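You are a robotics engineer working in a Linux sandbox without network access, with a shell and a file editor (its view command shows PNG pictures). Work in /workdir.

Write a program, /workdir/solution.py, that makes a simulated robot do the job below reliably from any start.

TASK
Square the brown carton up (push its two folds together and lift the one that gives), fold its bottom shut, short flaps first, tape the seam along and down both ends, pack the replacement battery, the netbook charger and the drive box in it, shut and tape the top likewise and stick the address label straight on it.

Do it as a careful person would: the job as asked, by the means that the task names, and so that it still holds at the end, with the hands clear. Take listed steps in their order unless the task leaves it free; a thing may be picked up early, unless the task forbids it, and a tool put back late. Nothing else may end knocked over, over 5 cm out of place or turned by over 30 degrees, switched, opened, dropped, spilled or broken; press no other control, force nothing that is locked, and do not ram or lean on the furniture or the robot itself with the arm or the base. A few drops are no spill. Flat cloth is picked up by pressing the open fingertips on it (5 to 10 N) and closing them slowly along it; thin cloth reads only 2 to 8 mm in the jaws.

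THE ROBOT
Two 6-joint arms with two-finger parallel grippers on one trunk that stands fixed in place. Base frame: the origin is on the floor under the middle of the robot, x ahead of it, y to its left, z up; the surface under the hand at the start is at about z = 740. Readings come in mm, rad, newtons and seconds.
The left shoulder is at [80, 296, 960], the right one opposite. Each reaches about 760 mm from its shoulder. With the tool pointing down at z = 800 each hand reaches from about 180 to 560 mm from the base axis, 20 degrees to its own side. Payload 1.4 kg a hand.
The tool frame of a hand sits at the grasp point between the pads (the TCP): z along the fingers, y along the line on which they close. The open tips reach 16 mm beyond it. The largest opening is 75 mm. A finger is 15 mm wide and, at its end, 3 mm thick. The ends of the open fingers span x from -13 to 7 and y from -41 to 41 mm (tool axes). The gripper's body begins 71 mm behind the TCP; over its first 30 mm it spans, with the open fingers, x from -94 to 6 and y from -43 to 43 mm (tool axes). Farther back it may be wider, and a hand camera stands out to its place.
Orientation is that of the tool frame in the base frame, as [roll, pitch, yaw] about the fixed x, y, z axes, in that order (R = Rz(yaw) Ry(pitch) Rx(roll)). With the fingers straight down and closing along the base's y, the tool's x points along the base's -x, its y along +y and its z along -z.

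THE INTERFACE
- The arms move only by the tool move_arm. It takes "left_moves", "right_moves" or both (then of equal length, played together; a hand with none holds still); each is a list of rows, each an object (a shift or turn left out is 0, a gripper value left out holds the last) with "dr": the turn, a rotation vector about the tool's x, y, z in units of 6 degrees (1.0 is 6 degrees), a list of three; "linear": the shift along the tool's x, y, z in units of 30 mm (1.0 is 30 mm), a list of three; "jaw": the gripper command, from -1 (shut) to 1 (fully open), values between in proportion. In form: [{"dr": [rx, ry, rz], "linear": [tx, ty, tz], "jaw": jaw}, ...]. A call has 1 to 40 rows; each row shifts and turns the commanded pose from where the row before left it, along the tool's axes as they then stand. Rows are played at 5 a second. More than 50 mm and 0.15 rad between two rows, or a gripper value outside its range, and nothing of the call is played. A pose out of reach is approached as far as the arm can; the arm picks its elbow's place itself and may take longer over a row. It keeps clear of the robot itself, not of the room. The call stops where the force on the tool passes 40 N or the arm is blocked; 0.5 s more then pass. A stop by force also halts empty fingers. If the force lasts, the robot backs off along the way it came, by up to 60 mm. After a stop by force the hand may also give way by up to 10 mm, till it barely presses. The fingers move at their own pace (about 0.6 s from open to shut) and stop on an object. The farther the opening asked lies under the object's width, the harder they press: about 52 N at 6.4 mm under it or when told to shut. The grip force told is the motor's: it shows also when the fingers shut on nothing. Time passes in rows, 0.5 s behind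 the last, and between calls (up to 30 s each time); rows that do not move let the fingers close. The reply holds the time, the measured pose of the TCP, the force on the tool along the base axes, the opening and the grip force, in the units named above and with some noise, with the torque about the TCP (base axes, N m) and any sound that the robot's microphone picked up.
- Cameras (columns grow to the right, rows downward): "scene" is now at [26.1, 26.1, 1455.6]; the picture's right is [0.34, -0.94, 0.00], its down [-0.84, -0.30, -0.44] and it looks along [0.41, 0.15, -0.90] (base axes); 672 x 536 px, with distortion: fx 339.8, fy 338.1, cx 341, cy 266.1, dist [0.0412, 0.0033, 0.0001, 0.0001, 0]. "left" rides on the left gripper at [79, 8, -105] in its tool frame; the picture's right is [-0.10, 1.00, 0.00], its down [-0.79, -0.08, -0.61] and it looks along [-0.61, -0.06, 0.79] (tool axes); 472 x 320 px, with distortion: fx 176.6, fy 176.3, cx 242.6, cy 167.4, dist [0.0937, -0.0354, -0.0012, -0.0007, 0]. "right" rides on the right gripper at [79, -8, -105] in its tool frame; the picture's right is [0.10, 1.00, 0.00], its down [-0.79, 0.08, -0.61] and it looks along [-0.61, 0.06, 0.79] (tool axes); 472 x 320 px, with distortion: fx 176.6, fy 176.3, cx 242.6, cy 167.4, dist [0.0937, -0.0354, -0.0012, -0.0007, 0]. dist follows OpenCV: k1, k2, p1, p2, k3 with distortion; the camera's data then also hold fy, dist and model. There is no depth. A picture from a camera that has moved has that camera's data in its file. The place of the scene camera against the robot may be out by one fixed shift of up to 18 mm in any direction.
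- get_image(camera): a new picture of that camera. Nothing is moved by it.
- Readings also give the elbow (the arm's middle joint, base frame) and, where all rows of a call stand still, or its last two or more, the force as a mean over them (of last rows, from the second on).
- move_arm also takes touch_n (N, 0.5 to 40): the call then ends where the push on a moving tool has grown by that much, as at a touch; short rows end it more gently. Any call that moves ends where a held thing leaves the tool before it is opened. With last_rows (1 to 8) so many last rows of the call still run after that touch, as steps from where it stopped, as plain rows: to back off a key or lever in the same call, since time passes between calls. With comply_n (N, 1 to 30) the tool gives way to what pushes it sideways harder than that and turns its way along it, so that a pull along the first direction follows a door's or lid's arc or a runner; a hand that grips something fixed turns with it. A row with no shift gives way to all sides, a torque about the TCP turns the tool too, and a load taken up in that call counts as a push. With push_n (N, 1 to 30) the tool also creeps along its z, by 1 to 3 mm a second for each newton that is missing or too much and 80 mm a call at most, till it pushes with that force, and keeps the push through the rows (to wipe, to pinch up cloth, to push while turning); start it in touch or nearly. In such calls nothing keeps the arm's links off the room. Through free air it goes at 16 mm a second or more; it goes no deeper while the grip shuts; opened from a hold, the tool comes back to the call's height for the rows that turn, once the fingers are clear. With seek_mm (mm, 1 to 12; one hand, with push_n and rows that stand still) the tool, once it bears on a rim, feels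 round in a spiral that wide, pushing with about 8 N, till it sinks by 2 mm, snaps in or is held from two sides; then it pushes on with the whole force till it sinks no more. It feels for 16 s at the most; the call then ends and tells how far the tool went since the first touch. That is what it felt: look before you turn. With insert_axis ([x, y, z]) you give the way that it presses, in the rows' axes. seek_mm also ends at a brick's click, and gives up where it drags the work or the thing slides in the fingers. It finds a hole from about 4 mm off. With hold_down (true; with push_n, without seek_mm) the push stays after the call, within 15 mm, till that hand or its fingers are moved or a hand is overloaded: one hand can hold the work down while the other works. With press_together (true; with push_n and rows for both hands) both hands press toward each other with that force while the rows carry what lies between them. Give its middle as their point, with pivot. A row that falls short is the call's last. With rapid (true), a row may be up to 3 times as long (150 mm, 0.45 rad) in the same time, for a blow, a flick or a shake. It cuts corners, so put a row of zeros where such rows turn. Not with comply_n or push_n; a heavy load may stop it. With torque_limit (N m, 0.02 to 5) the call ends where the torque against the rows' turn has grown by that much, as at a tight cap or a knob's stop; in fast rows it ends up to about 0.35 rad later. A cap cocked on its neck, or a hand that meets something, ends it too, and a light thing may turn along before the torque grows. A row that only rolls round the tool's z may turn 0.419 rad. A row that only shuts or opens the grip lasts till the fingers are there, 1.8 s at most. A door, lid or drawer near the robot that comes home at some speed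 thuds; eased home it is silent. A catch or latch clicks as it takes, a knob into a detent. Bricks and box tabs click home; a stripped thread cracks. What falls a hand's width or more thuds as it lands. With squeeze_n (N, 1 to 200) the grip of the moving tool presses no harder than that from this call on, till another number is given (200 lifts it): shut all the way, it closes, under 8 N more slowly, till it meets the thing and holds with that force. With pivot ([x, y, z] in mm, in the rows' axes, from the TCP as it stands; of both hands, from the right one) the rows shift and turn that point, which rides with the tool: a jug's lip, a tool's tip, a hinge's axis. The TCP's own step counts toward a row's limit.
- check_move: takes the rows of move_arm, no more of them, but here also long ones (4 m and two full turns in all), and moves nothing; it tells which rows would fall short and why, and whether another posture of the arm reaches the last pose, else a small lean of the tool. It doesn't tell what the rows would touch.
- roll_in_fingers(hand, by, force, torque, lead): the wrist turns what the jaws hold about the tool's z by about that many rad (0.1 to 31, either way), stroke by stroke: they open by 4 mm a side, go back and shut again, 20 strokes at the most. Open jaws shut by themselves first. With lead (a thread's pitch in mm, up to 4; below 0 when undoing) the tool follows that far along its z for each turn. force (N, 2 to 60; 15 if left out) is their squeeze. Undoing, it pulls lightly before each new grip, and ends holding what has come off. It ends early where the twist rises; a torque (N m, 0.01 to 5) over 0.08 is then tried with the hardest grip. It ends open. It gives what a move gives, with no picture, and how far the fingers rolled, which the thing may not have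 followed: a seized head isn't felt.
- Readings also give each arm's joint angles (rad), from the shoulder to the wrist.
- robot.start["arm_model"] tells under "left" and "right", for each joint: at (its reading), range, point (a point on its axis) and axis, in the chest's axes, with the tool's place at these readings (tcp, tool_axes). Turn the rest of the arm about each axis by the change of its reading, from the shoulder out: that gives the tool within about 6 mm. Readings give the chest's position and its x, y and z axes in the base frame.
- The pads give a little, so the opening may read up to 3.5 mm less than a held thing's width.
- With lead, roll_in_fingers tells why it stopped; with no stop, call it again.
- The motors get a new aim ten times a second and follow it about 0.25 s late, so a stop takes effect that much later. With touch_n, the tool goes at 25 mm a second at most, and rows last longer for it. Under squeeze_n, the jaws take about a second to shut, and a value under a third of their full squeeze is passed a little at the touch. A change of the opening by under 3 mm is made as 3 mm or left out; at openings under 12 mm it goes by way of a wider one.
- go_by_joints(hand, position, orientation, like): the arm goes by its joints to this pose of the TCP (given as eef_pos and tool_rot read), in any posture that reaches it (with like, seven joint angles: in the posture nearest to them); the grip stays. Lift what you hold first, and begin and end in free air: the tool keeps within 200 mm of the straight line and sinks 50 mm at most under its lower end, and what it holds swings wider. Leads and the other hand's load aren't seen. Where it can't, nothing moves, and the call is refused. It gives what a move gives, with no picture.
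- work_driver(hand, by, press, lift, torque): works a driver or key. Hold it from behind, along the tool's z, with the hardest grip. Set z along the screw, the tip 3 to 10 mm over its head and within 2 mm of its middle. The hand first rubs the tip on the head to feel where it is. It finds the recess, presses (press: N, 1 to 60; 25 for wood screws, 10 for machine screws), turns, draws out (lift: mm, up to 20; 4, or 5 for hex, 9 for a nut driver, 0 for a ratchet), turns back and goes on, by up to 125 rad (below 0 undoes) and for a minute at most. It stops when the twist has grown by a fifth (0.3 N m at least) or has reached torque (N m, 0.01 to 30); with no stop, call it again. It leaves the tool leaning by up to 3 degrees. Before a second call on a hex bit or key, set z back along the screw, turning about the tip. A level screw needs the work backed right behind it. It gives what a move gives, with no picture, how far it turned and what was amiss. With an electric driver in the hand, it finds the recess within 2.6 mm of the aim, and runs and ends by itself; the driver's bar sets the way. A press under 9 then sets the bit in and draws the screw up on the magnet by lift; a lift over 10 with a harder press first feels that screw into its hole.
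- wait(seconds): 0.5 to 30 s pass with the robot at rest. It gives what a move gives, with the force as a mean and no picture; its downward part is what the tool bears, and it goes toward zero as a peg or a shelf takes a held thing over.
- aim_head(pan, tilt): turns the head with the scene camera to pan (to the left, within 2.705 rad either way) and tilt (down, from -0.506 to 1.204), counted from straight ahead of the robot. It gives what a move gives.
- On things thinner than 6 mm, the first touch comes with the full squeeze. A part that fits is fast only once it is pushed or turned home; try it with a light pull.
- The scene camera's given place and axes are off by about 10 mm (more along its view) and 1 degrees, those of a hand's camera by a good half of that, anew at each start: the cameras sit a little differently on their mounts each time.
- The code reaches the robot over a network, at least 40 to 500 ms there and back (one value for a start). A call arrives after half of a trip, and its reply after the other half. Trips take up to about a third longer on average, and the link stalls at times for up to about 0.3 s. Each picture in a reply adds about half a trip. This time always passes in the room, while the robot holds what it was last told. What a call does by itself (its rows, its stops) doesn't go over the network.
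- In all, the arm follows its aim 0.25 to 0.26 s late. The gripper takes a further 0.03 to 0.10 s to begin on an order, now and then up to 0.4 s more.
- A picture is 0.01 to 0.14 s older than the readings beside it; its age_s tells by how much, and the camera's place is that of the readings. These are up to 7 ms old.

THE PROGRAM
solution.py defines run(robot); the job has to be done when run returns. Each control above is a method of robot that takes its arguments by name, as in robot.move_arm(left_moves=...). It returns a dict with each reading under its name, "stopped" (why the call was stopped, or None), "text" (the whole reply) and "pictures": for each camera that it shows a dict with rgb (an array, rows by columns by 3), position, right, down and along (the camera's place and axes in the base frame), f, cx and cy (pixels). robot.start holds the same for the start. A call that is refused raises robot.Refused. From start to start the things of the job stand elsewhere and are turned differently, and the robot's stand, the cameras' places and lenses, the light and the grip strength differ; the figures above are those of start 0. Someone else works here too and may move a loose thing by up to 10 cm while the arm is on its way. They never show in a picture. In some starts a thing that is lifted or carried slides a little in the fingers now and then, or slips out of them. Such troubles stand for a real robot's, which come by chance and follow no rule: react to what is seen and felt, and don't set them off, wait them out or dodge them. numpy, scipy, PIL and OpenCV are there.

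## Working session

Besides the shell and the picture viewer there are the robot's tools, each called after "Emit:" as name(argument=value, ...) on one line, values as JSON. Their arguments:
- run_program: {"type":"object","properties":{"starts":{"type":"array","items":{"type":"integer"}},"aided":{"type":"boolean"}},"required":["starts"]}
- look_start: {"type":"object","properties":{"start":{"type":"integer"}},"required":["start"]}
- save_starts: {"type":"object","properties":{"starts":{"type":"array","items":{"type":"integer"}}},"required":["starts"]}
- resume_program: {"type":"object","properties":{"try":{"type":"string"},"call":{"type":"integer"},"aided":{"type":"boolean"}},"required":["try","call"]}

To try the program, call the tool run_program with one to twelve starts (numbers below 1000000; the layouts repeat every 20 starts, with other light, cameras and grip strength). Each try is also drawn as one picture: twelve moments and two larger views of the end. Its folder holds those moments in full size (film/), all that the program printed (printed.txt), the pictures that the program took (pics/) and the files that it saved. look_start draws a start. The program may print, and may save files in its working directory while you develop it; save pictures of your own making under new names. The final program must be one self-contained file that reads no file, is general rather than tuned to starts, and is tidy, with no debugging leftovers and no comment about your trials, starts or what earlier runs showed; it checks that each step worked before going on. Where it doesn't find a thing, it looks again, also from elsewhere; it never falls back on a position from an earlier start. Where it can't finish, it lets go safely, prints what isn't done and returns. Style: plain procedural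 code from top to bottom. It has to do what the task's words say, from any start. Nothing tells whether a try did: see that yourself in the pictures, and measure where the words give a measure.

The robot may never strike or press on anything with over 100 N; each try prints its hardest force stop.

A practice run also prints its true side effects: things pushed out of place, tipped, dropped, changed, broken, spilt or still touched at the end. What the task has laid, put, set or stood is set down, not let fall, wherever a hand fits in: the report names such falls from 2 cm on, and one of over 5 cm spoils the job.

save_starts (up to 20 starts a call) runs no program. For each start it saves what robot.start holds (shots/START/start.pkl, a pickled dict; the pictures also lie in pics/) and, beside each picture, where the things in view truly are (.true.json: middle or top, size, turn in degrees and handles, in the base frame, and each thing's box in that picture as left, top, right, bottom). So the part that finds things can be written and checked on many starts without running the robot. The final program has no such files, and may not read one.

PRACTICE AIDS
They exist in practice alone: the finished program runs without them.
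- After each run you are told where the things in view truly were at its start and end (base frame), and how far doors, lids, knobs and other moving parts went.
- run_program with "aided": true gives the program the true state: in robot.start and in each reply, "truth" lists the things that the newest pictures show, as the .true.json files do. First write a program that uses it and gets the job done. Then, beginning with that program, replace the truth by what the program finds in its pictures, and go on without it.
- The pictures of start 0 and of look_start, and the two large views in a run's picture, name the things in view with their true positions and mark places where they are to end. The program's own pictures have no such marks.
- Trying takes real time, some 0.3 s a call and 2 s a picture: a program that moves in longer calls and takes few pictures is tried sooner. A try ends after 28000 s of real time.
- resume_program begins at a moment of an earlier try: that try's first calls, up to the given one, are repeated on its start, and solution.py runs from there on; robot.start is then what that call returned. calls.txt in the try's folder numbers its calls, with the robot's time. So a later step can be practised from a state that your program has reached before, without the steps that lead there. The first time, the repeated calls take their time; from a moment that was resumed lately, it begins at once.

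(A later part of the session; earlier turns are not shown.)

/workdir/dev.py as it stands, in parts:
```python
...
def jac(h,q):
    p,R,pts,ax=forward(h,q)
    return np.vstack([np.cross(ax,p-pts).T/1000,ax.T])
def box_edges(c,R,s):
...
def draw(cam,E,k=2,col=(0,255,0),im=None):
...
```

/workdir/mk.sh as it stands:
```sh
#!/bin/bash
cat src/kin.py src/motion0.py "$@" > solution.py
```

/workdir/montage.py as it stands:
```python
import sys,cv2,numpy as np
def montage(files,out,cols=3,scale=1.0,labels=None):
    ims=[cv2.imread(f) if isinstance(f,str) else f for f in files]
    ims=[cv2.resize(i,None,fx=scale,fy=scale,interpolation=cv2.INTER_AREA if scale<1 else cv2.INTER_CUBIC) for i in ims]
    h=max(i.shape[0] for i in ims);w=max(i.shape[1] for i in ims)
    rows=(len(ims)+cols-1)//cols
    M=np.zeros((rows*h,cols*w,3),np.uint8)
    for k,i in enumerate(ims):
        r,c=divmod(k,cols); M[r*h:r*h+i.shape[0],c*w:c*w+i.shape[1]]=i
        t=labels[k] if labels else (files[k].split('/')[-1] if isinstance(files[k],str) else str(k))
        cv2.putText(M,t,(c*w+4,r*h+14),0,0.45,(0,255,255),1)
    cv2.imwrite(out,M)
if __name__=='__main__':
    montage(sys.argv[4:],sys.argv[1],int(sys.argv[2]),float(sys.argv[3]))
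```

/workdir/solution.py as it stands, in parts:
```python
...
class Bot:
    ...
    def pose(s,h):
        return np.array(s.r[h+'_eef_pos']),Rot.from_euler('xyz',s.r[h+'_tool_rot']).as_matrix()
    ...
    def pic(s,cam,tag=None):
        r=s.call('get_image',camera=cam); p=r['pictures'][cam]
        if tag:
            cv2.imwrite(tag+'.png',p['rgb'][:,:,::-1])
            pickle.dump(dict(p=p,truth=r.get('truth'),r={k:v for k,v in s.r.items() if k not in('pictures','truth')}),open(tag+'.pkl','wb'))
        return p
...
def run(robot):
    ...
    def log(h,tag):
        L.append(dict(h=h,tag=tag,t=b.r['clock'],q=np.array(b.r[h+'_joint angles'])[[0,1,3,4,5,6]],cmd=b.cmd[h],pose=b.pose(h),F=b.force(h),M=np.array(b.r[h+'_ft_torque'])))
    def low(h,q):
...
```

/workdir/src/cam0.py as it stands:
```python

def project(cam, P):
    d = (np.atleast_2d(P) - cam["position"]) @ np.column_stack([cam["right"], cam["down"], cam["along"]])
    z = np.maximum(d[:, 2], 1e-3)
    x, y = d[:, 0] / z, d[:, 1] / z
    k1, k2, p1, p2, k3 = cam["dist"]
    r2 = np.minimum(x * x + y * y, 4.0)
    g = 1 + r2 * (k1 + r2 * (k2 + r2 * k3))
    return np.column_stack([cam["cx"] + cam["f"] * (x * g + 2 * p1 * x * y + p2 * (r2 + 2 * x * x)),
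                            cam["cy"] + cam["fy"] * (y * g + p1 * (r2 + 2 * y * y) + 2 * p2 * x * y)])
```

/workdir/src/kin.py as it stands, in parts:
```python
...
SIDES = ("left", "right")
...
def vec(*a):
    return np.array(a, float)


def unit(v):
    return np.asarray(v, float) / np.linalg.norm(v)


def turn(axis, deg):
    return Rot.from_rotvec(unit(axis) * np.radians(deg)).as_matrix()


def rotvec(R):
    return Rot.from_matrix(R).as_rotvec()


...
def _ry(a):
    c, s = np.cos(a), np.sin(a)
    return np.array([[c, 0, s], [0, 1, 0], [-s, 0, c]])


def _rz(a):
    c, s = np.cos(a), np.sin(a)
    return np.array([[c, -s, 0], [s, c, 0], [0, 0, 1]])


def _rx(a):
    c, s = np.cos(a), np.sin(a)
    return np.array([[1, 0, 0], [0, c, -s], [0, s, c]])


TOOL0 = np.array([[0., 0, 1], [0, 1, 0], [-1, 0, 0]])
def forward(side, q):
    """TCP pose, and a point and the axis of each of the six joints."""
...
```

View /workdir/tmp/m.png

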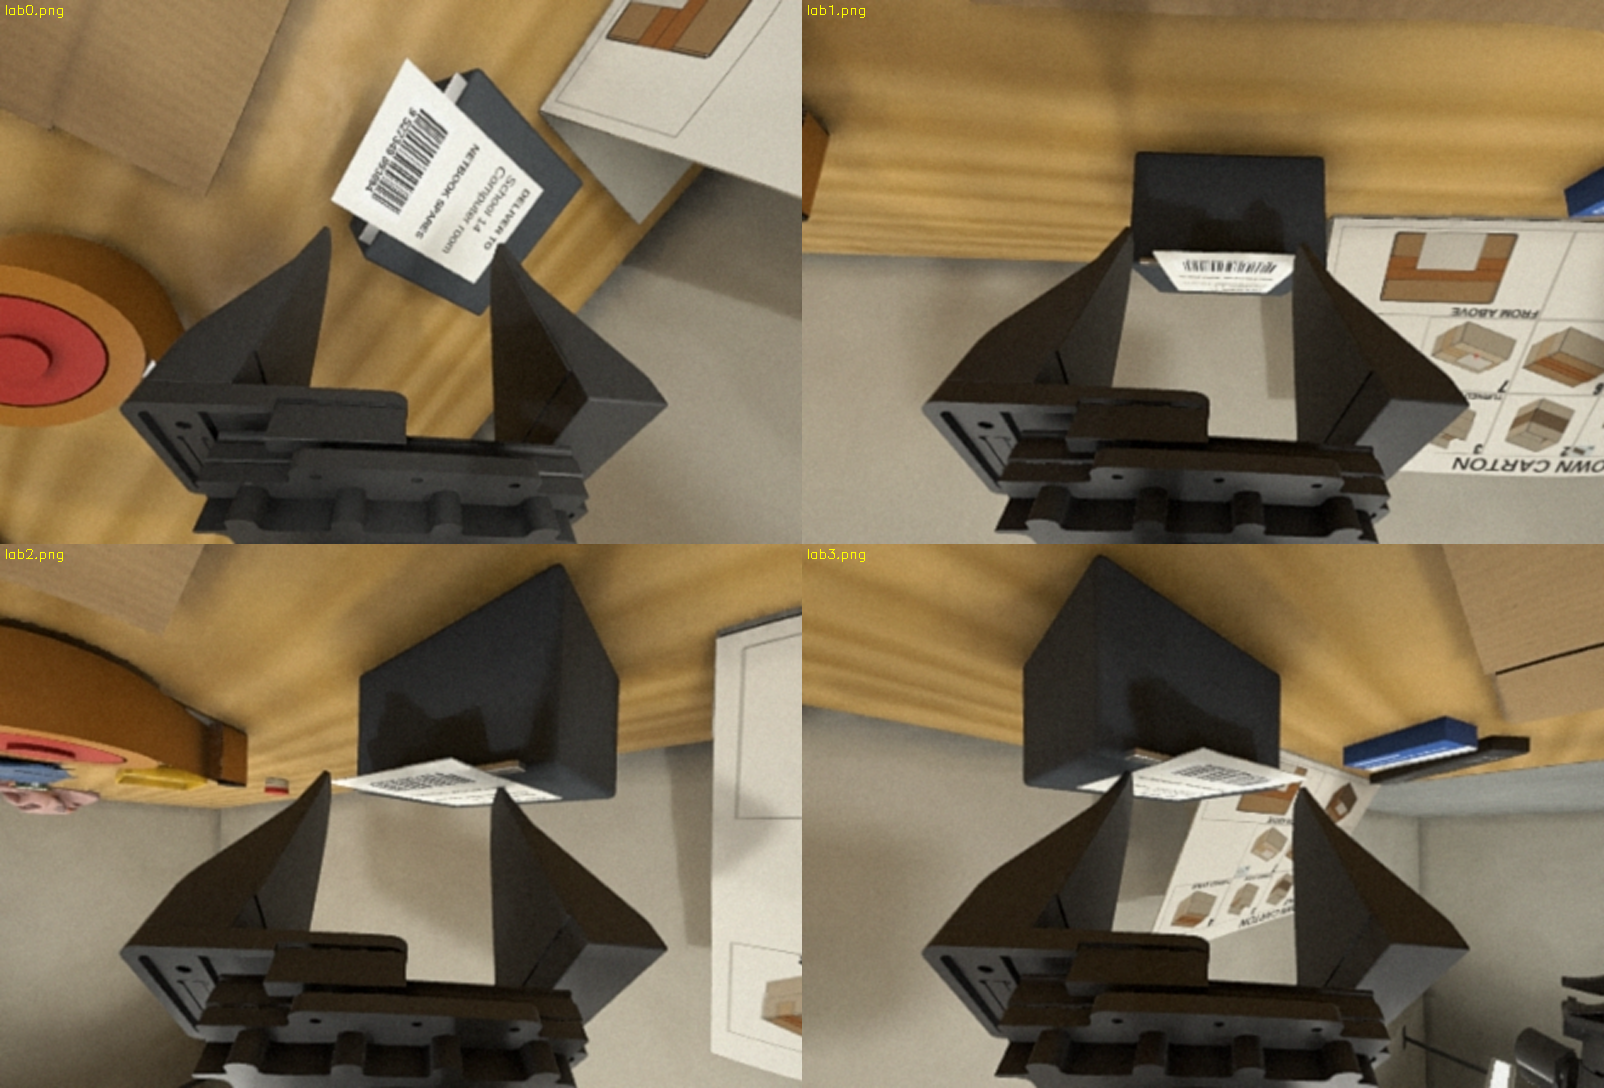

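```bash
cd /workdir; cat >> dev.py <<'E'
def truth0(s):
    T={}
    for c in ('scene','left','right'):
        for t in json.load(open(f'shots/{s%20}/pics/000_{c}.true.json'))['things']: T[t['name']]=t
    return T
E
python3 - <<'E'
exec(open('dev.py').read())
ims=[]
T=truth0(14)
for f in ('left00','left03','left05','left08','right00','right03'):
    d=pickle.load(open(f'runs/006_start14/{f}.pkl','rb'))
    E=[]
    for n in ('replacement battery','netbook charger','drive box','address label','label feeder'):
        t=T[n]; E+=box_edges(np.array(t['centre']),turn(Z,t['yaw']),t['size'])
    t=T['brown carton']; R=turn(Z,t['yaw']); E+=box_edges(np.array(t['centre'])+R@vec(70,0,8),R,(360,233,0))
    ims.append(draw(d['p'],E))
montage(ims,'tmp/m.png',2,0.75)
E
```

```text
(no output)
```

View /workdir/tmp/m.png

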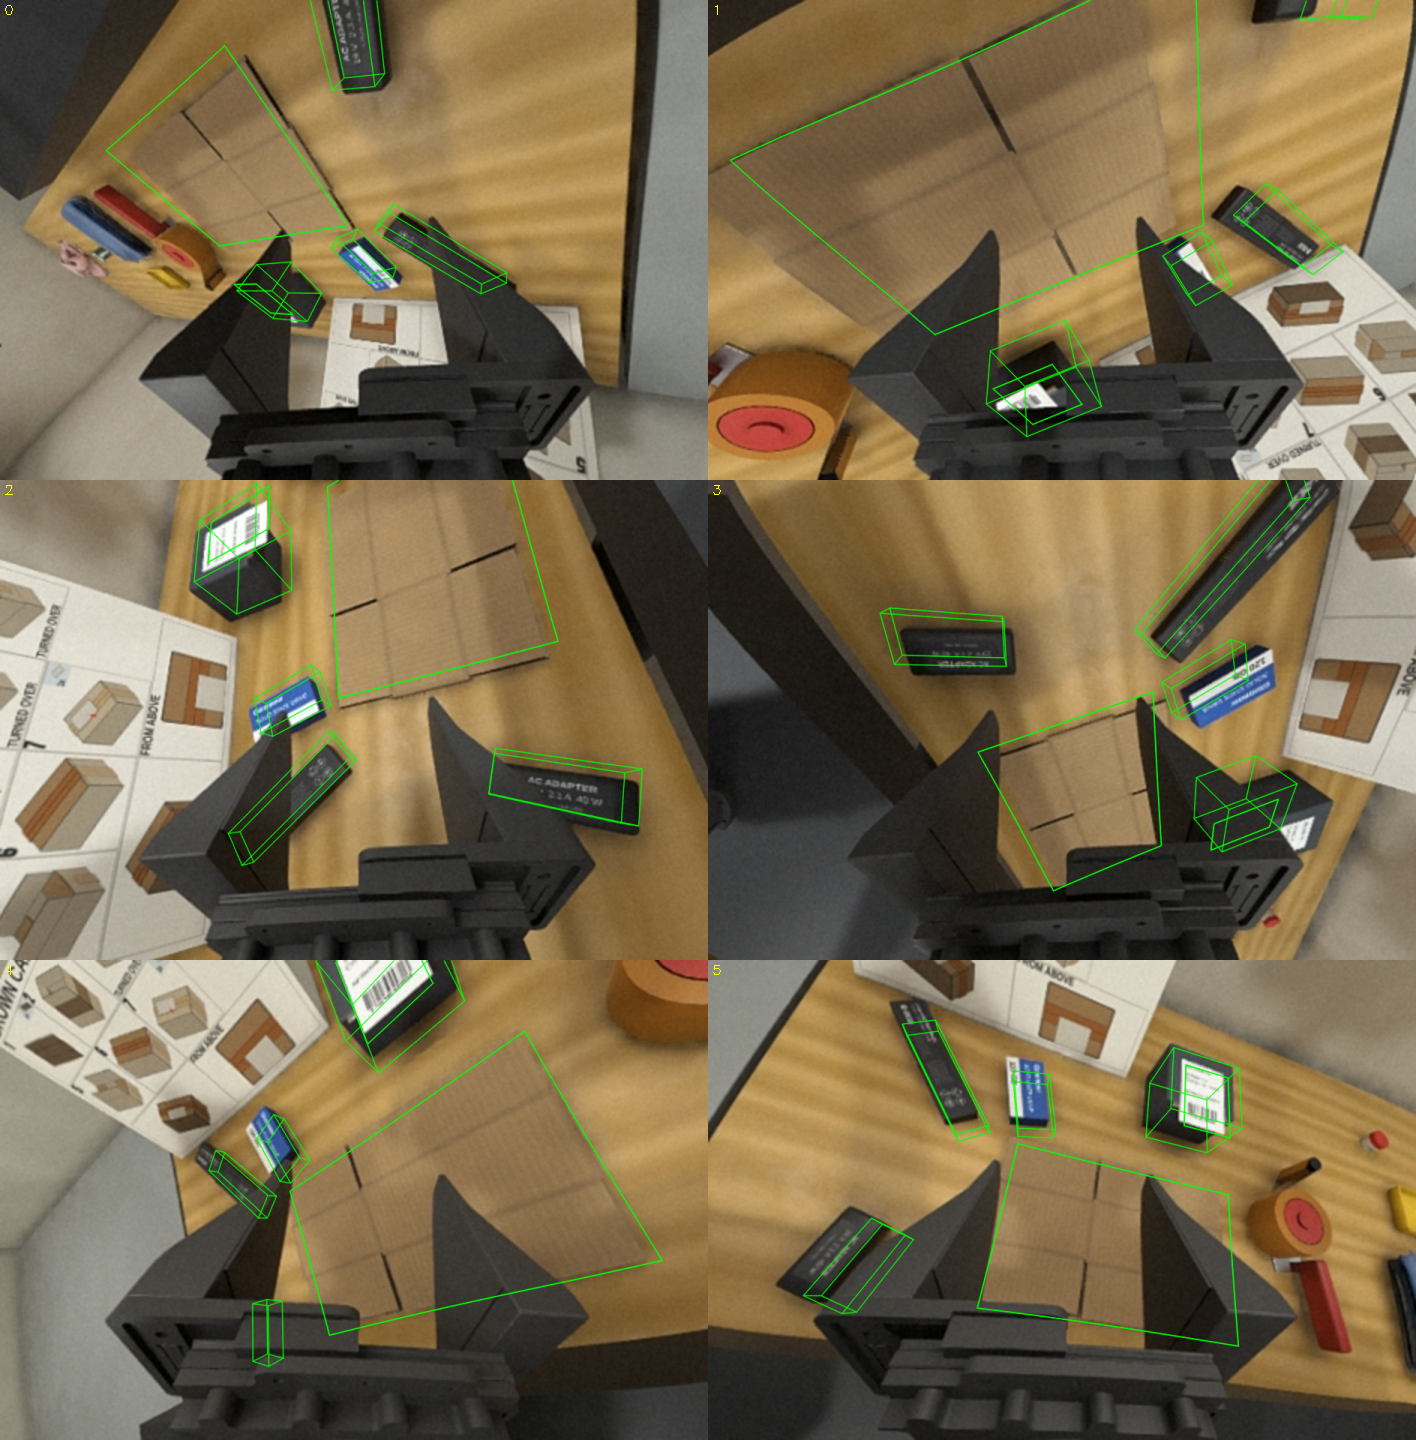

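```bash
cd /workdir
cat > src/edge0.py <<'E'

class Cam:
    def __init__(s, pic):
        s.p = np.array(pic["position"], float)
        s.R = Rot.from_matrix(np.column_stack([pic["right"], pic["down"], pic["along"]])).as_matrix()
        s.f = vec(pic["f"], pic["fy"]); s.c = vec(pic["cx"], pic["cy"]); s.dist = np.array(pic["dist"])
        s.rgb = pic["rgb"]
        im = cv2.GaussianBlur(s.rgb.astype(np.float32), (0, 0), 0.7) + 8
        s.feat = np.dstack([im.mean(2), np.log(im[..., 1] / im[..., 2]), np.log(im[..., 0] / im[..., 1])]).astype(np.float32)

def proj(cam, pose, P):
    d = (P - pose[0]) @ pose[1]
    z = np.maximum(d[:, 2], 1e-3)
    x, y = d[:, 0] / z, d[:, 1] / z
    k1, k2, p1, p2, k3 = cam.dist
    r2 = np.minimum(x * x + y * y, 3.0)
    g = 1 + r2 * (k1 + r2 * (k2 + r2 * k3))
    return cam.c + cam.f * np.column_stack([x * g + 2 * p1 * x * y + p2 * (r2 + 2 * x * x), y * g + p1 * (r2 + 2 * y * y) + 2 * p2 * x * y])

def rays(cam, pose, uv):
    K=np.array([[cam.f[0],0,cam.c[0]],[0,cam.f[1],cam.c[1]],[0,0,1]])
    xy=cv2.undistortPointsIter(np.array(uv,float).reshape(-1,1,2),K,cam.dist,None,None,(3,30,1e-6)).reshape(-1,2)
    d=np.c_[xy,np.ones(len(xy))]@pose[1].T
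    return d/np.linalg.norm(d,axis=1)[:,None]

def seg(a, b, out, kind, step=6, trim=3):
    L = np.linalg.norm(b - a); n = max(2, int(L / step))
    t = (b - a) / L
    u = np.linspace(trim, L - trim, n)[:, None]
    return np.hstack([a + u * t, np.tile(np.r_[t, out, kind], (n, 1))])

def box_outline(c, R, size, eye, kind, rnd=0.0):
    s = np.array(size) / 2 - rnd; e = R.T @ (eye - c); S = []
    for ax in range(3):
        i, j = [k for k in range(3) if k != ax]
        for a in (-1, 1):
            for b in (-1, 1):
                if (a * e[i] > s[i]) == (b * e[j] > s[j]): continue
                v = np.zeros(3); v[i] = a * s[i]; v[j] = b * s[j]; d = np.zeros(3); d[ax] = s[ax]
                n = unit(np.cross(d, e - v)); n *= np.sign(n @ v)
                S.append(seg(c + R @ (v - d + n * rnd), c + R @ (v + d + n * rnd), R @ n, kind))
    return np.vstack(S)

def hidden(eye, P, boxes, slack=2.5):
    h = np.zeros(len(P), bool)
    for c, R, size in boxes:
        o = R.T @ (eye - c); d = (P - eye) @ R; L = np.linalg.norm(d, axis=1); d = d / L[:, None]
        d = np.where(abs(d) < 1e-9, 1e-9, d); s = np.array(size) / 2
        t1, t2 = (-s - o) / d, (s - o) / d
        a, b = np.minimum(t1, t2).max(1), np.maximum(t1, t2).min(1)
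        h |= (a < b) & (b > 0) & (a < L - slack)
    return h

def responses(cam, uv, nrm, kind, r):
    s = np.arange(-r - 1, r + 2, dtype=np.float32)
    tan = np.column_stack([-nrm[:, 1], nrm[:, 0]]); prof = 0
    for o in (-2, 0, 2):
        g = (uv + o * tan)[:, None, :] + s[None, :, None] * nrm[:, None, :]
        prof = prof + cv2.remap(cam.feat, g[..., 0].astype(np.float32), g[..., 1].astype(np.float32), cv2.INTER_LINEAR, borderMode=cv2.BORDER_REPLICATE) / 3
    d = prof[:, 2:] - prof[:, :-2]
    from scipy.ndimage import maximum_filter1d
    d[..., 0] /= maximum_filter1d(prof[..., 0], 9, axis=1)[:, 1:-1]
    W = KINDS[kind.astype(int)]
    signed = (d * W[:, None, :3]).sum(2)
    anyw = np.sqrt(d[..., 0] ** 2 + 4 * d[..., 1] ** 2 + 4 * d[..., 2] ** 2)
    return signed + W[:, 3:4] * anyw

KINDS = np.array([[1, 0.3, 0, 0], [-1, 0, 0, 0], [0.3, 4, -2, 0.3], [0, 0, 0, 1], [0, 0, -1, 0], [0, 1.5, 0, 0]], float)
DARK, BRIGHT, CARD, ANY, RED, BLUE = range(6)

def measure(cam, pose, S, r, mask=None):
    uv = proj(cam, pose, S[:, :3]); t = proj(cam, pose, S[:, :3] + S[:, 3:6] * 0.5) - uv
    n = np.column_stack([t[:, 1], -t[:, 0]]); ln = np.linalg.norm(n, axis=1); n /= ln[:, None] + 1e-9
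    n *= np.sign(((proj(cam, pose, S[:, :3] + S[:, 6:9] * 0.5) - uv) * n).sum(1) + 1e-9)[:, None]
    H, W = cam.rgb.shape[:2]
    d=(S[:, :3] - pose[0]) @ pose[1]
    ok = (uv[:, 0] > 4) & (uv[:, 0] < W - 5) & (uv[:, 1] > 4) & (uv[:, 1] < H - 5) & (d[:,2] > 0.5*np.linalg.norm(d,axis=1))
    if mask is not None:
        i = np.clip(uv.round().astype(int), 0, [W - 1, H - 1]); ok &= mask[i[:, 1], i[:, 0]] == 0
    if not ok.any(): return np.zeros(0,int),np.zeros((0,2)),np.zeros((0,2)),np.zeros(0)
    idx = np.nonzero(ok)[0]; uv, n, ln = uv[idx], n[idx], ln[idx]
    E = responses(cam, uv, n, S[idx, 9], r)
    s = np.arange(-r, r + 1)
    k = np.clip((E * np.exp(-0.5 * (s / (0.8 * r)) ** 2)).argmax(1), 1, 2 * r - 1); a = np.arange(len(k))
    for _ in range(2): k=np.clip(k+np.argmax(np.column_stack([E[a,k-1],E[a,k],E[a,k+1]]),1)-1,1,2*r-1)
    l, m, rr = E[a, k - 1], E[a, k], E[a, k + 1]
    off = s[k] + np.clip(0.5 * (l - rr) / np.minimum(l - 2 * m + rr, -1e-6), -1, 1)
    w = np.clip((m - 0.04) / 0.15, 0, 1) * (m >= l) * (m >= rr) * np.minimum(1, ln * 2 * 6 / 4)
    return idx, uv + off[:, None] * n, n, w
E
cat > cal0.py <<'E'
exec(open('dev.py').read()); exec(open('src/edge0.py').read())
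from scipy.optimize import least_squares
def gripper_mask(run,h):
    ims=np.array([cv2.imread(f).astype(float).mean(2) for f in glob.glob(f'runs/{run}/{h}??.png')])
    m=(np.percentile(ims,70,axis=0)<85).astype(np.uint8)
    return cv2.dilate(m,np.ones((11,11)))
def world(T,eye):
    S=[];B=[]
    for n,kind,rnd in (('replacement battery',DARK,2),('netbook charger',DARK,3),('drive box',BLUE,0.5),('label feeder',DARK,3)):
        t=T[n]; c=np.array(t['centre'],float);R=turn(Z,t['yaw']);sz=list(t['size'])
        if n=='label feeder': sz[2]=74; 
        S.append(box_outline(c,R,sz,eye,kind,rnd)); B.append((c,R,np.array(sz)-4))
    t=T['address label'];c=np.array(t['centre'],float);R=turn(Z,t['yaw'])
    S.append(box_outline(c,R,(76,114,0.1),eye,BRIGHT)); B.append((c,R,(80,118,0.5)))
    t=T['brown carton'];R=turn(Z,t['yaw']);c=np.array(t['centre'],float)
    S.append(box_outline(c+R@vec(140,0,9),R,(216,233,3),eye,CARD)[::1]); S.append(box_outline(c+R@vec(-40,0,5),R,(136,226,3),eye,CARD))
    S=np.vstack(S); l=(S[:,:3]-c)@R
    S=S[~((S[:,9]==CARD)&(abs(l[:,1])<110))]
    E=[]
    for sg in(-1,1):
        E.append(seg(c+R@vec(32,sg*48,10.5),c+R@vec(32,sg*114,10.5),R@X,DARK)) if 0 else None
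    for x,z,o in((-110,1,-1),(251,8,1)):
        E.append(seg(c+R@vec(x,-110,z),c+R@vec(x,110,z),R@X*o,ANY))
    S=np.vstack([S]+E)
    return S[~hidden(eye,S[:,:3],B)]
def moved(pose,x): return pose[0]+x[3:],Rot.from_rotvec(x[:3]).as_matrix()@pose[1]
def fit(cam,pose,T,mask,radii=(10,6,4,3,3)):
    x=np.zeros(6)
    for r in radii:
        S=world(T,moved(pose,x)[0]); idx,tg,n,w=measure(cam,moved(pose,x),S,r,mask); P=S[idx,:3]
        f=lambda x: np.r_[((proj(cam,moved(pose,x),P)-tg)*n).sum(1)*np.sqrt(w),x[:3]/0.1,x[3:]/20]
        o=least_squares(f,x,loss='cauchy',f_scale=max(0.5,r/8),x_scale=[.01]*3+[3]*3); x=o.x
    e=o.fun[:-6]; good=(abs(e)<0.7)&(w>0.3)
    return moved(pose,x),good.sum(),len(e),np.linalg.inv(o.jac.T@o.jac),S
def coarse(cam,pose,T,mask):
    best=None
    for a in np.radians([-5,-2.5,0,2.5,5]):
      for b in np.radians([-5,-2.5,0,2.5,5]):
        p=moved(pose,np.r_[pose[1]@vec(a,b,0),0,0,0]); r=fit(cam,p,T,mask,(7,4,3))
        if best is None or r[1]>best[1]: best=r
    return fit(cam,best[0],T,mask,(3,3))
if __name__=='__main__':
  for run,s in (('006_start14',14),('006_start3',3)):
    T=truth0(s); out=[]
    for h in SIDES:
        mask=gripper_mask(run,h)
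        for f in sorted(glob.glob(f'runs/{run}/{h}??.pkl')):
            d=pickle.load(open(f,'rb')); cam=Cam(d['p']); pose=(cam.p,cam.R)
            p,g,n,C,S=coarse(cam,pose,T,mask)
            out.append(dict(h=h,f=f,rep=pose,true=p,g=g,n=n,C=C,q=np.array(d['r'][h+'_joint angles'])[[0,1,3,4,5,6]]))
            im=cv2.resize(cam.rgb[:,:,::-1],None,fx=2,fy=2)
            for u in proj(cam,p,S[:,:3]): cv2.circle(im,tuple(np.clip(u*2+0.5,-9,9999).astype(int)),1,(0,255,0),-1)
            cv2.imwrite(f.replace('.pkl','_fit.jpg'),im)
    pickle.dump(out,open(f'tmp/cal_{s}.pkl','wb'))
E
time python3 cal0.py; python3 - <<'E'
exec(open('dev.py').read())
for o in pickle.load(open('tmp/cal_14.pkl','rb'))[::2]:
    print(o['f'][-11:-4],o['g'],o['n'],np.degrees(rotvec(o['rep'][1].T@o['true'][1])),o['true'][0]-o['rep'][0],'sd',np.sqrt(np.diag(o['C']))[3:])
montage(['runs/006_start14/%s_fit.jpg'%f for f in ('left00','left05','right00','right03')],'tmp/m.png',2,0.75)
E
```

```text
/left00 211 317 [ 2.68 -2.46 -1.66] [11.72  2.46 -1.74] sd [1.17 0.75 2.11]
/left02 239 303 [ 3.88 -1.1   0.29] [12.76  9.66  0.91] sd [1.22 0.96 1.36]
/left04 263 323 [-0.28  3.33  0.64] [ 9.34 -4.78 -3.33] sd [0.93 0.79 1.31]
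/left06 359 434 [1.13 3.4  1.68] [ 6.2   2.3  -8.28] sd [1.62 1.87 1.63]
/left08 229 302 [ 1.39 -4.65 -0.37] [12.07 -2.93 -4.03] sd [1.8  0.89 1.06]
/left10 195 245 [3.65 1.53 0.2 ] [10.05  5.   -0.76] sd [2.04 1.56 2.2 ]
/left12 244 301 [ 2.85 -3.95  0.27] [11.7   5.84 -2.8 ] sd [2.06 0.98 0.95]
/left14 287 388 [ 0.18 -6.44  2.54] [20.37 -7.02 -7.79] sd [0.93 1.4  0.49]
/left16 338 413 [ 3.82 -0.58 -0.52] [10.56  1.41  3.02] sd [0.94 0.54 1.26]
/left18 290 377 [-0.04 -5.5   0.68] [17.06 -3.25 -7.58] sd [2.54 1.06 2.43]
/left20 305 398 [-0.25 -6.11  1.43] [20.92 -1.69 -3.75] sd [1.11 0.62 0.81]
right00 220 314 [ 0.66  2.53 -2.08] [-7.87  8.26 -5.09] sd [2.28 0.97 1.15]
right02 133 164 [-0.08  1.32 -0.71] [-9.18 10.   -0.05] sd [2.36 2.37 1.6 ]
right04 218 345 [ 0.17  1.05 -1.78] [3.6  6.44 2.64] sd [4.07 1.68 2.63]
right06 218 319 [ 1.14  1.95 -0.99] [-5.36 14.75 -0.91] sd [2.09 1.47 1.42]
right08 185 278 [-0.95  1.08 -0.84] [ 4.66  4.84 -3.66] sd [2.89 1.28 2.47]
right10 248 320 [ 1.3   0.86 -1.25] [ 3.07 15.39 -0.27] sd [1.52 1.74 1.23]
right12 221 320 [ 0.18  2.1  -0.8 ] [-0.02  9.95  5.77] sd [1.57 0.53 0.63]
right14 205 280 [-0.02  0.23 -0.97] [ 9.28 -9.32 -8.  ] sd [1.17 0.61 0.69]
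right16 101 178 [-0.62  0.28 -1.5 ] [  3.28 -11.26  -1.23] sd [0.62 1.56 0.27]
right18 106 143 [-0.31  1.56 -0.84] [-3.1  12.84  2.28] sd [4.22 1.63 1.89]
right20 259 334 [ 0.61  0.96 -1.06] [11.25 -7.87  3.24] sd [1.86 1.13 3.22]
real	1m24.857s
user	1m24.385s
sys	0m0.344s
```

View /workdir/tmp/m.png

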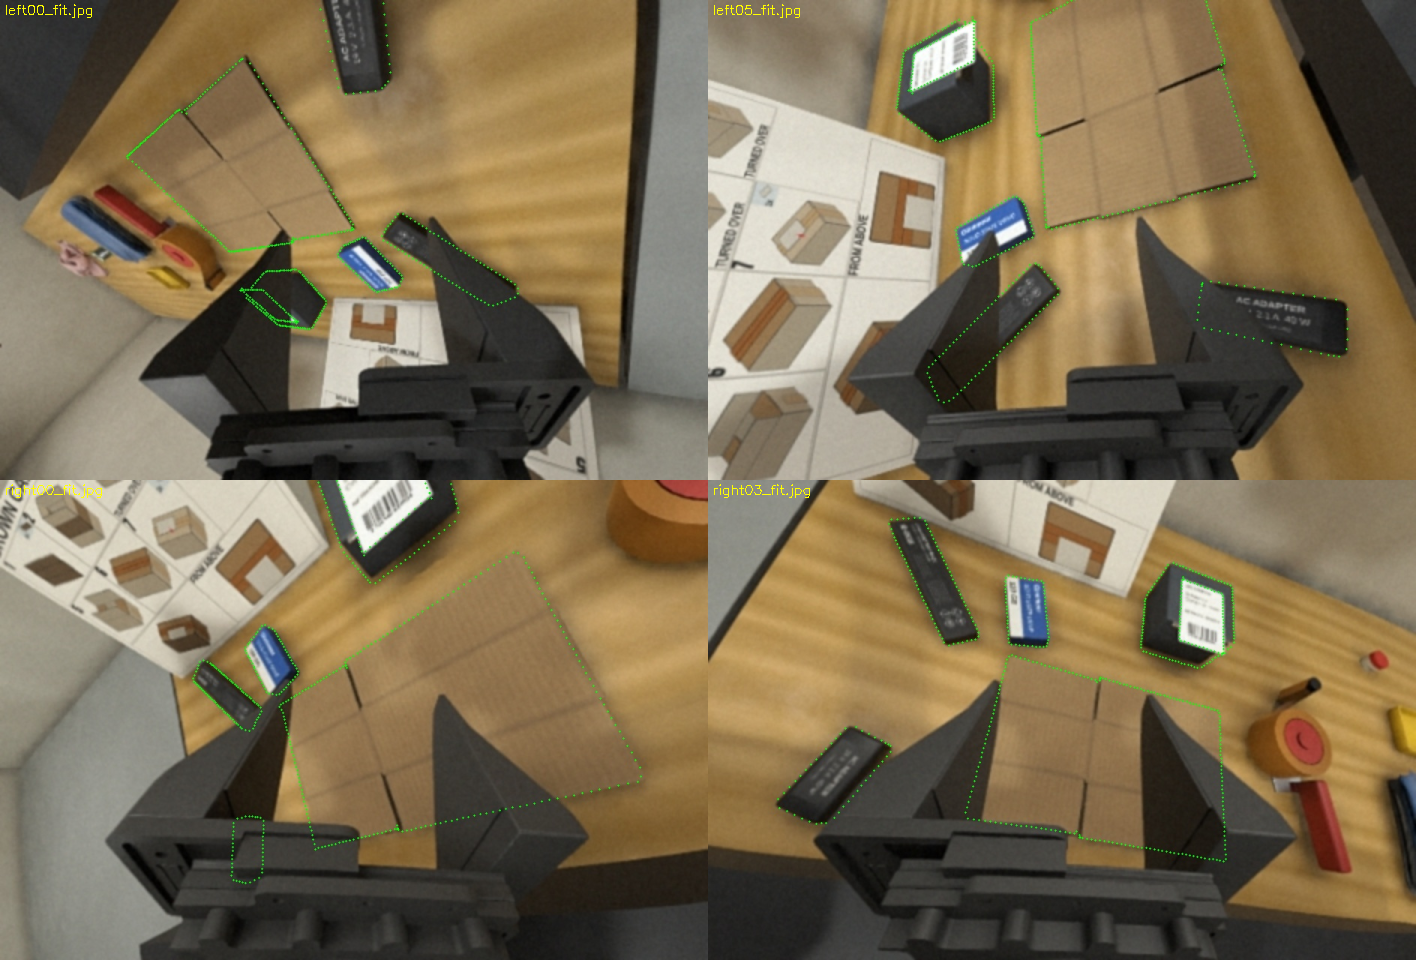

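```bash
cd /workdir; cat > cal1.py <<'E'
exec(open('dev.py').read())
from scipy.optimize import least_squares
def grav(h,q):
    p,R,pts,ax=forward(h,q)
    ms=[(1.4,(pts[1]+pts[2])/2),(1.0,(pts[2]+pts[3])/2),(0.45,(pts[3]+pts[4])/2),(0.4,pts[4]),(0.7,p+R@vec(-35,0,-95))]
    tau=np.zeros(6)
    for k,(m,c) in enumerate(ms):
        for j in range(k+2): tau[j]+=np.cross((c-pts[j])/1000,-9.81*m*Z)@ax[j]
    return tau
for s in (14,3):
  O=pickle.load(open(f'tmp/cal_{s}.pkl','rb'))
  for h in SIDES:
    D=[o for o in O if o['h']==h and o['g']>0.62*o['n'] and o['g']>120]
    # reported mount
    M=[]
    for o in D:
        p,R,_,_=forward(h,o['q']); M.append(np.r_[R.T@(o['rep'][0]-p),rotvec(R.T@o['rep'][1])]); o['G']=grav(h,o['q'])
    M=np.array(M); m0=M.mean(0)
    print(s,h,len(D),'mount',m0,M.std(0))
    for name,free in (('offs+mount',list(range(12))),('+compl',list(range(18))),('+base',list(range(12))+list(range(24,30))),('+compl+base',list(range(18))+list(range(24,30))),('+gain',list(range(12))+list(range(30,36))),('+compl+back',list(range(24)))):
        def res(y,raw=False):
            x=np.zeros(36);x[free]=y; out=[]
            for o in D:
                q=o['q']+x[:6]+x[12:18]*o['G']+x[18:24]*np.tanh(o['G']/0.1)+x[30:36]*o['q']
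                p,R,_,_=forward(h,q)
                B=Rot.from_rotvec(x[24:27]).as_matrix(); o0=vec(60,300 if h=='left' else -300,920); p=o0+B@(p-o0)+x[27:30]*1000; R=B@R
                cp=p+R@(m0[:3]+x[6:9]*1000); cR=R@Rot.from_rotvec(x[9:12]).as_matrix()@Rot.from_rotvec(m0[3:]).as_matrix()
                e=np.r_[rotvec(o['true'][1]@cR.T),o['true'][0]-cp]
                if raw: out.append(e)
                else: out+=list(np.linalg.solve(np.linalg.cholesky(o['C']+np.diag([2e-3]*3+[0.5]*3)**2),e))
            return np.array(out) if raw else np.r_[out,y/0.1]
        r=least_squares(res,np.zeros(len(free)),loss='soft_l1'); e=res(r.x,True)
        x=np.zeros(36);x[free]=r.x
        print('  %-12s cost %.0f'%(name,r.cost),'med rot',np.degrees(np.median(abs(e[:,:3]),0)),'pos',np.median(abs(e[:,3:]),0))
        if name in('offs+mount','+compl'): print('       off',np.degrees(x[:6]),'mount',x[6:9]*1000,np.degrees(x[9:12]),'compl',np.degrees(x[12:18]))
E
python3 cal1.py
```

```text
14 left 22 mount [  79.1     7.43 -104.51   -0.5    -0.55    1.6 ] [0.65 0.59 0.45 0.   0.   0.  ]
  offs+mount   cost 280 med rot [0.25 0.31 0.2 ] pos [2.69 2.48 2.62]
       off [-1.31  1.56 -4.79  7.8   0.31 -1.6 ] mount [-6.81  5.37 19.39] [-0.59  0.09  1.56] compl [0. 0. 0. 0. 0. 0.]
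  +compl       cost 243 med rot [0.34 0.4  0.2 ] pos [2.96 2.21 1.48]
       off [-1.39  2.63 -4.25  7.08  0.27 -1.62] mount [-6.52  4.74 17.68] [-0.71  0.19  1.58] compl [ 0.   -0.17 -0.02 -0.32 -0.29 -6.05]
  +base        cost 64 med rot [0.15 0.21 0.12] pos [1.03 0.82 1.12]
  +compl+base  cost 49 med rot [0.16 0.18 0.11] pos [0.8  0.65 0.95]
  +gain        cost 220 med rot [0.36 0.32 0.18] pos [2.24 2.45 1.56]
  +compl+back  cost 231 med rot [0.26 0.43 0.13] pos [2.19 2.47 1.03]
14 right 18 mount [  82.05   -8.07 -102.14   -0.53   -0.48    1.41] [0.62 0.53 0.4  0.   0.   0.  ]
  offs+mount   cost 98 med rot [0.36 0.36 0.22] pos [2.07 2.28 1.72]
       off [-0.59  0.17 -0.57  1.26 -0.11 -1.1 ] mount [-12.98   0.82   0.34] [ 0.29 -0.16 -1.1 ] compl [0. 0. 0. 0. 0. 0.]
  +compl       cost 84 med rot [0.33 0.33 0.23] pos [2.27 1.55 1.93]
       off [-0.58  0.1   0.98  0.97 -0.12 -1.12] mount [-12.78   0.78   0.18] [ 0.24 -0.18 -1.12] compl [-0.    0.   -0.29  0.96 -0.42 -1.93]
  +base        cost 70 med rot [0.21 0.31 0.21] pos [2.1  1.19 0.9 ]
  +compl+base  cost 57 med rot [0.14 0.32 0.24] pos [2.33 1.14 1.08]
  +gain        cost 76 med rot [0.3  0.35 0.16] pos [2.08 1.94 1.79]
  +compl+back  cost 83 med rot [0.34 0.35 0.24] pos [2.26 1.64 1.85]
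3 left 16 mount [  78.7     7.55 -103.89   -0.5    -0.55    1.6 ] [0.71 0.82 0.26 0.   0.   0.  ]
  offs+mount   cost 82 med rot [0.26 0.32 0.19] pos [1.57 1.95 1.99]
       off [ 0.29 -0.96  1.97 -2.61  0.75  0.59] mount [ 5.35  2.95 -7.05] [-0.01  0.12 -0.61] compl [0. 0. 0. 0. 0. 0.]
  +compl       cost 67 med rot [0.19 0.33 0.19] pos [2.01 1.81 1.9 ]
       off [ 0.31 -1.99  1.76 -2.35  0.77  0.61] mount [ 4.9   2.8  -6.27] [-0.03  0.18 -0.62] compl [ 0.    0.13  0.02  0.71  0.06 -1.93]
  +base        cost 64 med rot [0.25 0.31 0.18] pos [1.   1.68 2.23]
  +compl+base  cost 58 med rot [0.15 0.23 0.13] pos [0.76 1.41 2.12]
  +gain        cost 71 med rot [0.21 0.38 0.19] pos [1.56 1.77 2.5 ]
  +compl+back  cost 64 med rot [0.22 0.32 0.23] pos [1.79 1.82 1.88]
3 right 21 mount [  78.69   -7.85 -103.89   -0.53   -0.48    1.42] [0.55 0.76 0.29 0.   0.   0.  ]
  offs+mount   cost 99 med rot [0.12 0.41 0.14] pos [1.25 0.93 1.46]
       off [ 0.47  0.18 -0.28  0.31  1.96  0.41] mount [-0.16  7.68 11.36] [ 0.83 -0.56  0.35] compl [0. 0. 0. 0. 0. 0.]
  +compl       cost 83 med rot [0.13 0.27 0.19] pos [1.09 1.01 1.37]
       off [ 0.49  0.29 -0.04  0.33  1.95  0.42] mount [ 0.12  7.62 11.46] [ 0.85 -0.55  0.37] compl [ 0.    0.   -0.09  0.86 -0.12  3.39]
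  +base        cost 84 med rot [0.14 0.43 0.19] pos [1.32 1.26 2.19]
  +compl+base  cost 73 med rot [0.16 0.26 0.18] pos [1.08 1.3  1.63]
  +gain        cost 84 med rot [0.14 0.35 0.22] pos [1.48 0.79 1.64]
  +compl+back  cost 82 med rot [0.14 0.28 0.21] pos [1.14 0.99 1.36]
```

```bash
cd /workdir; cat > cal2.py <<'E'
exec(open('cal1.py').read().split('for s in (14,3)')[0])
def fwd2(h,q,dl):
    s = 1 if h == "left" else -1
    p, R = vec(60, 300 * s, 960), _rz(-s * q[0])
    for step, a in ((vec(20, 0, 0), q[1]), (vec(0, 0, 264+dl[0]), q[2] - np.pi / 2), (vec(245+dl[1], 0, 60), q[3])):
        p = p + R @ step
        R = R @ _ry(a)
    p = p + R @ vec(74+dl[2], 0, 0)
    R = R @ _rz(s * (q[4] - np.pi / 2))
    R = R @ _rx(-s * q[5])
    return p + R @ vec(166.3, 0, -44), R @ TOOL0
r_=lambda a,b:list(range(a,b))
for s in (14,3):
  O=pickle.load(open(f'tmp/cal_{s}.pkl','rb'))
  for h in SIDES:
    D=[o for o in O if o['h']==h and o['g']>0.62*o['n'] and o['g']>120]
    M=[]
    for o in D:
        p,R,_,_=forward(h,o['q']); M.append(np.r_[R.T@(o['rep'][0]-p),rotvec(R.T@o['rep'][1])]); o['G']=grav(h,o['q'])
    M=np.array(M); m0=M.mean(0)
    print(s,h)
    for name,free in (('-',[]),('baseT',r_(27,30)),('baseR',r_(24,27)),('base',r_(24,30)),('len',r_(30,33)),('baseT+c',r_(27,30)+r_(13,17)),('baseT+c+len',r_(27,33)+r_(13,17))):
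        free=r_(0,12)+free
        def res(y,raw=False):
            x=np.zeros(36);x[free]=y; out=[]
            for o in D:
                q=o['q']+x[:6]+x[12:18]*o['G']+x[18:24]*np.tanh(o['G']/0.1)
                p,R=fwd2(h,q,x[30:33]*1000)
                B=Rot.from_rotvec(x[24:27]).as_matrix(); o0=vec(60,300 if h=='left' else -300,920); p=o0+B@(p-o0)+x[27:30]*1000; R=B@R
                cp=p+R@(m0[:3]+x[6:9]*1000); cR=R@Rot.from_rotvec(x[9:12]).as_matrix()@Rot.from_rotvec(m0[3:]).as_matrix()
                e=np.r_[rotvec(o['true'][1]@cR.T),o['true'][0]-cp]
                if raw: out.append(e)
                else: out+=list(np.linalg.solve(np.linalg.cholesky(o['C']+np.diag([2e-3]*3+[0.5]*3)**2),e))
            return np.array(out) if raw else np.r_[out,y/0.1]
        r=least_squares(res,np.zeros(len(free)),loss='soft_l1'); e=res(r.x,True)
        x=np.zeros(36);x[free]=r.x
        print('  %-12s %.0f'%(name,r.cost),np.degrees(x[:6]).round(1),(x[6:9]*1000).round(0),np.degrees(x[9:12]).round(1),'B',np.degrees(x[24:27]).round(1),(x[27:33]*1000).round(0),np.degrees(x[13:17]).round(2))
E
python3 cal2.py
```

```text
14 left
  -            280 [-1.3  1.6 -4.8  7.8  0.3 -1.6] [-7.  5. 19.] [-0.6  0.1  1.6] B [0. 0. 0.] [0. 0. 0. 0. 0. 0.] [0. 0. 0. 0.]
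  baseT        90 [-0.5  0.1  0.5  4.1  0.3 -1.2] [-2.  5.  2.] [-0.3  0.   1.2] B [0. 0. 0.] [18. -2. -1.  0.  0.  0.] [0. 0. 0. 0.]
  baseR        276 [-0.6  2.1 -4.7  7.6  0.4 -1.6] [-7.  5. 19.] [-0.6 -0.   1.5] B [-0.2 -0.4  0.6] [0. 0. 0. 0. 0. 0.] [0. 0. 0. 0.]
  base         64 [ 0.   0.5  0.8  4.   0.2 -0.9] [-1.  5.  1.] [-0.1 -0.   0.9] B [ 0.3 -0.9 -0. ] [20. -1. -3.  0.  0.  0.] [0. 0. 0. 0.]
  len          165 [-1.1  0.2  0.4  4.1  0.4 -1.5] [-3.  7. 22.] [-0.5 -0.   1.5] B [0. 0. 0.] [  0.   0.   0.  -1.  17. -26.] [0. 0. 0. 0.]
  baseT+c      71 [-0.3 -0.5  1.3  3.7  0.4 -1.1] [-1.  6.  2.] [-0.3  0.1  1.1] B [0. 0. 0.] [19. -2. -0.  0.  0.  0.] [ 0.06 -0.07  0.93 -0.27]
  baseT+c+len  68 [-0.3 -0.2  1.3  4.1  0.3 -1.2] [-2.  6.  1.] [-0.3  0.1  1.1] B [0. 0. 0.] [21. -3. -5. -1. -3. -2.] [ 0.03 -0.17  0.77 -0.11]
14 right
  -            98 [-0.6  0.2 -0.6  1.3 -0.1 -1.1] [-13.   1.   0.] [ 0.3 -0.2 -1.1] B [0. 0. 0.] [0. 0. 0. 0. 0. 0.] [0. 0. 0. 0.]
  baseT        82 [-0.4  0.   1.  -0.1 -0.1 -1. ] [-12.   0.  -3.] [ 0.1 -0.2 -1. ] B [0. 0. 0.] [5. 1. 3. 0. 0. 0.] [0. 0. 0. 0.]
  baseR        83 [-0.2  0.8 -0.2  0.8 -0.1 -1. ] [-12.   1.   0.] [ 0.3 -0.4 -1. ] B [ 0.1 -0.8 -0.2] [0. 0. 0. 0. 0. 0.] [0. 0. 0. 0.]
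  base         70 [-0.1  0.4  0.8  0.2 -0.1 -0.9] [-11.   0.  -4.] [ 0.  -0.3 -0.9] B [ 0.  -0.7 -0.1] [ 5.  1. -2.  0.  0.  0.] [0. 0. 0. 0.]
  len          82 [-0.6  0.2  0.4  0.3 -0.1 -1.1] [-13.   1.   1.] [ 0.3 -0.2 -1.1] B [0. 0. 0.] [ 0.  0.  0.  1.  2. -6.] [0. 0. 0. 0.]
  baseT+c      73 [-0.4  0.1  1.2  0.1 -0.1 -1.1] [-12.   0.  -2.] [ 0.2 -0.1 -1.1] B [0. 0. 0.] [3. 1. 3. 0. 0. 0.] [ 0.01 -0.12  0.85  0.05]
  baseT+c+len  73 [-0.4 -0.   1.3  0.1 -0.1 -1. ] [-12.   0.  -2.] [ 0.2 -0.1 -1. ] B [0. 0. 0.] [3. 1. 5. 0. 0. 2.] [ 0.01 -0.13  1.01 -0.02]
3 left
  -            82 [ 0.3 -1.   2.  -2.6  0.8  0.6] [ 5.  3. -7.] [-0.   0.1 -0.6] B [0. 0. 0.] [0. 0. 0. 0. 0. 0.] [0. 0. 0. 0.]
  baseT        66 [ 0.3 -0.3  0.4 -1.7  0.8  0.6] [ 4.  2. -1.] [-0.   0.1 -0.6] B [0. 0. 0.] [-6.  3.  3.  0.  0.  0.] [0. 0. 0. 0.]
  baseR        80 [ 0.2 -0.5  2.  -2.8  0.8  0.6] [ 5.  3. -7.] [ 0.   0.1 -0.6] B [-0.1 -0.3 -0.2] [0. 0. 0. 0. 0. 0.] [0. 0. 0. 0.]
  base         64 [ 0.2 -0.   0.3 -1.5  0.8  0.6] [ 4.  2. -1.] [ 0.   0.1 -0.7] B [-0.1 -0.3 -0.2] [-5.  3.  1.  0.  0.  0.] [0. 0. 0. 0.]
  len          70 [ 0.2 -0.3  1.2 -2.6  0.7  0.6] [ 4.  2. -6.] [-0.   0.1 -0.6] B [0. 0. 0.] [ 0.  0.  0. -1. -5.  0.] [0. 0. 0. 0.]
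  baseT+c      61 [ 0.3 -0.8  0.8 -2.   0.7  0.6] [ 4.  2. -1.] [-0.1  0.2 -0.6] B [0. 0. 0.] [-5.  3.  4.  0.  0.  0.] [ 0.07 -0.01  0.77  0.08]
  baseT+c+len  60 [ 0.3 -0.6  0.6 -1.8  0.7  0.6] [ 4.  2. -0.] [-0.1  0.2 -0.6] B [0. 0. 0.] [-5.  2.  0. -2.  0. -5.] [ 0.05 -0.03  0.54  0.2 ]
3 right
  -            99 [ 0.5  0.2 -0.3  0.3  2.   0.4] [-0.  8. 11.] [ 0.8 -0.6  0.4] B [0. 0. 0.] [0. 0. 0. 0. 0. 0.] [0. 0. 0. 0.]
  baseT        90 [ 0.7 -0.4  0.1  0.5  1.9  0.5] [1. 8. 8.] [ 0.8 -0.5  0.4] B [0. 0. 0.] [ 4.  0. -5.  0.  0.  0.] [0. 0. 0. 0.]
  baseR        97 [ 0.2  0.4 -0.2  0.1  2.   0.4] [ 0.  8. 11.] [ 0.8 -0.6  0.4] B [ 0.1 -0.2  0.2] [0. 0. 0. 0. 0. 0.] [0. 0. 0. 0.]
  base         84 [ 0.4 -0.1  0.   0.6  1.9  0.6] [1. 8. 8.] [ 0.7 -0.6  0.5] B [ 0.  -0.5  0.4] [ 4. -1. -7.  0.  0.  0.] [0. 0. 0. 0.]
  len          95 [ 0.5  0.3  0.1 -0.1  2.   0.4] [-0.  8. 12.] [ 0.9 -0.6  0.4] B [0. 0. 0.] [ 0.  0.  0.  0.  1. -3.] [0. 0. 0. 0.]
  baseT+c      79 [ 0.7 -0.3  0.2  0.5  2.   0.5] [1. 8. 9.] [ 0.8 -0.6  0.5] B [0. 0. 0.] [ 2. -0. -4.  0.  0.  0.] [ 0.03 -0.07  0.67 -0.35]
  baseT+c+len  78 [ 0.7 -0.1  0.2  0.5  2.   0.5] [1. 8. 8.] [ 0.8 -0.6  0.5] B [0. 0. 0.] [ 3. -0. -3.  0. -2.  3.] [ 0.02 -0.13  0.93 -0.47]
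```

```bash
cd /workdir
python3 - <<'E'
exec(open('dev.py').read()); exec(open('src/edge0.py').read())
ims=[]
for h in SIDES:
    M=[]
    for s in range(20):
        d=pickle.load(open(f'shots/{s}/start.pkl','rb')); cam=Cam(d['pictures'][h])
        p=np.array(d[h+'_eef_pos']);R=Rot.from_euler('xyz',d[h+'_tool_rot']).as_matrix()
        M.append(np.r_[R.T@(cam.p-p),np.degrees(rotvec(R.T@cam.R)),cam.f,cam.c,cam.dist[:2]])
        if h=='right' and s<12: ims.append(cv2.resize(cam.rgb[110:290,60:420,::-1],None,fx=1.4,fy=1.4))
    M=np.array(M); print(h,M.mean(0),'\n',M.std(0))
    st=np.array([pickle.load(open(f'shots/{s}/start.pkl','rb'))['pictures'][h]['rgb'] for s in range(20)]).astype(float)
    cv2.imwrite(f'tmp/avg_{h}.png',cv2.resize(np.clip(st.mean(0)[:,:,::-1]*1.6,0,255),None,fx=3,fy=3,interpolation=cv2.INTER_CUBIC))
montage(ims,'tmp/m.png',3,1)
E
```

```text
left [  79.4     7.74 -104.32  -28.45  -31.4    91.76  176.6   176.3   242.6   167.4     0.09   -0.04] 
 [0.93 0.77 0.27 0.06 0.06 0.05 0.   0.   0.   0.   0.   0.  ]
right [  79.37   -7.96 -104.14  -30.58  -27.75   81.08  176.6   176.3   242.6   167.4     0.09   -0.04] 
 [0.86 0.85 0.48 0.07 0.06 0.06 0.   0.   0.   0.   0.   0.  ][ WARN:0@0.769] global loadsave.cpp:1063 imwrite_ Unsupported depth image for selected encoder is fallbacked to CV_8U.
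```

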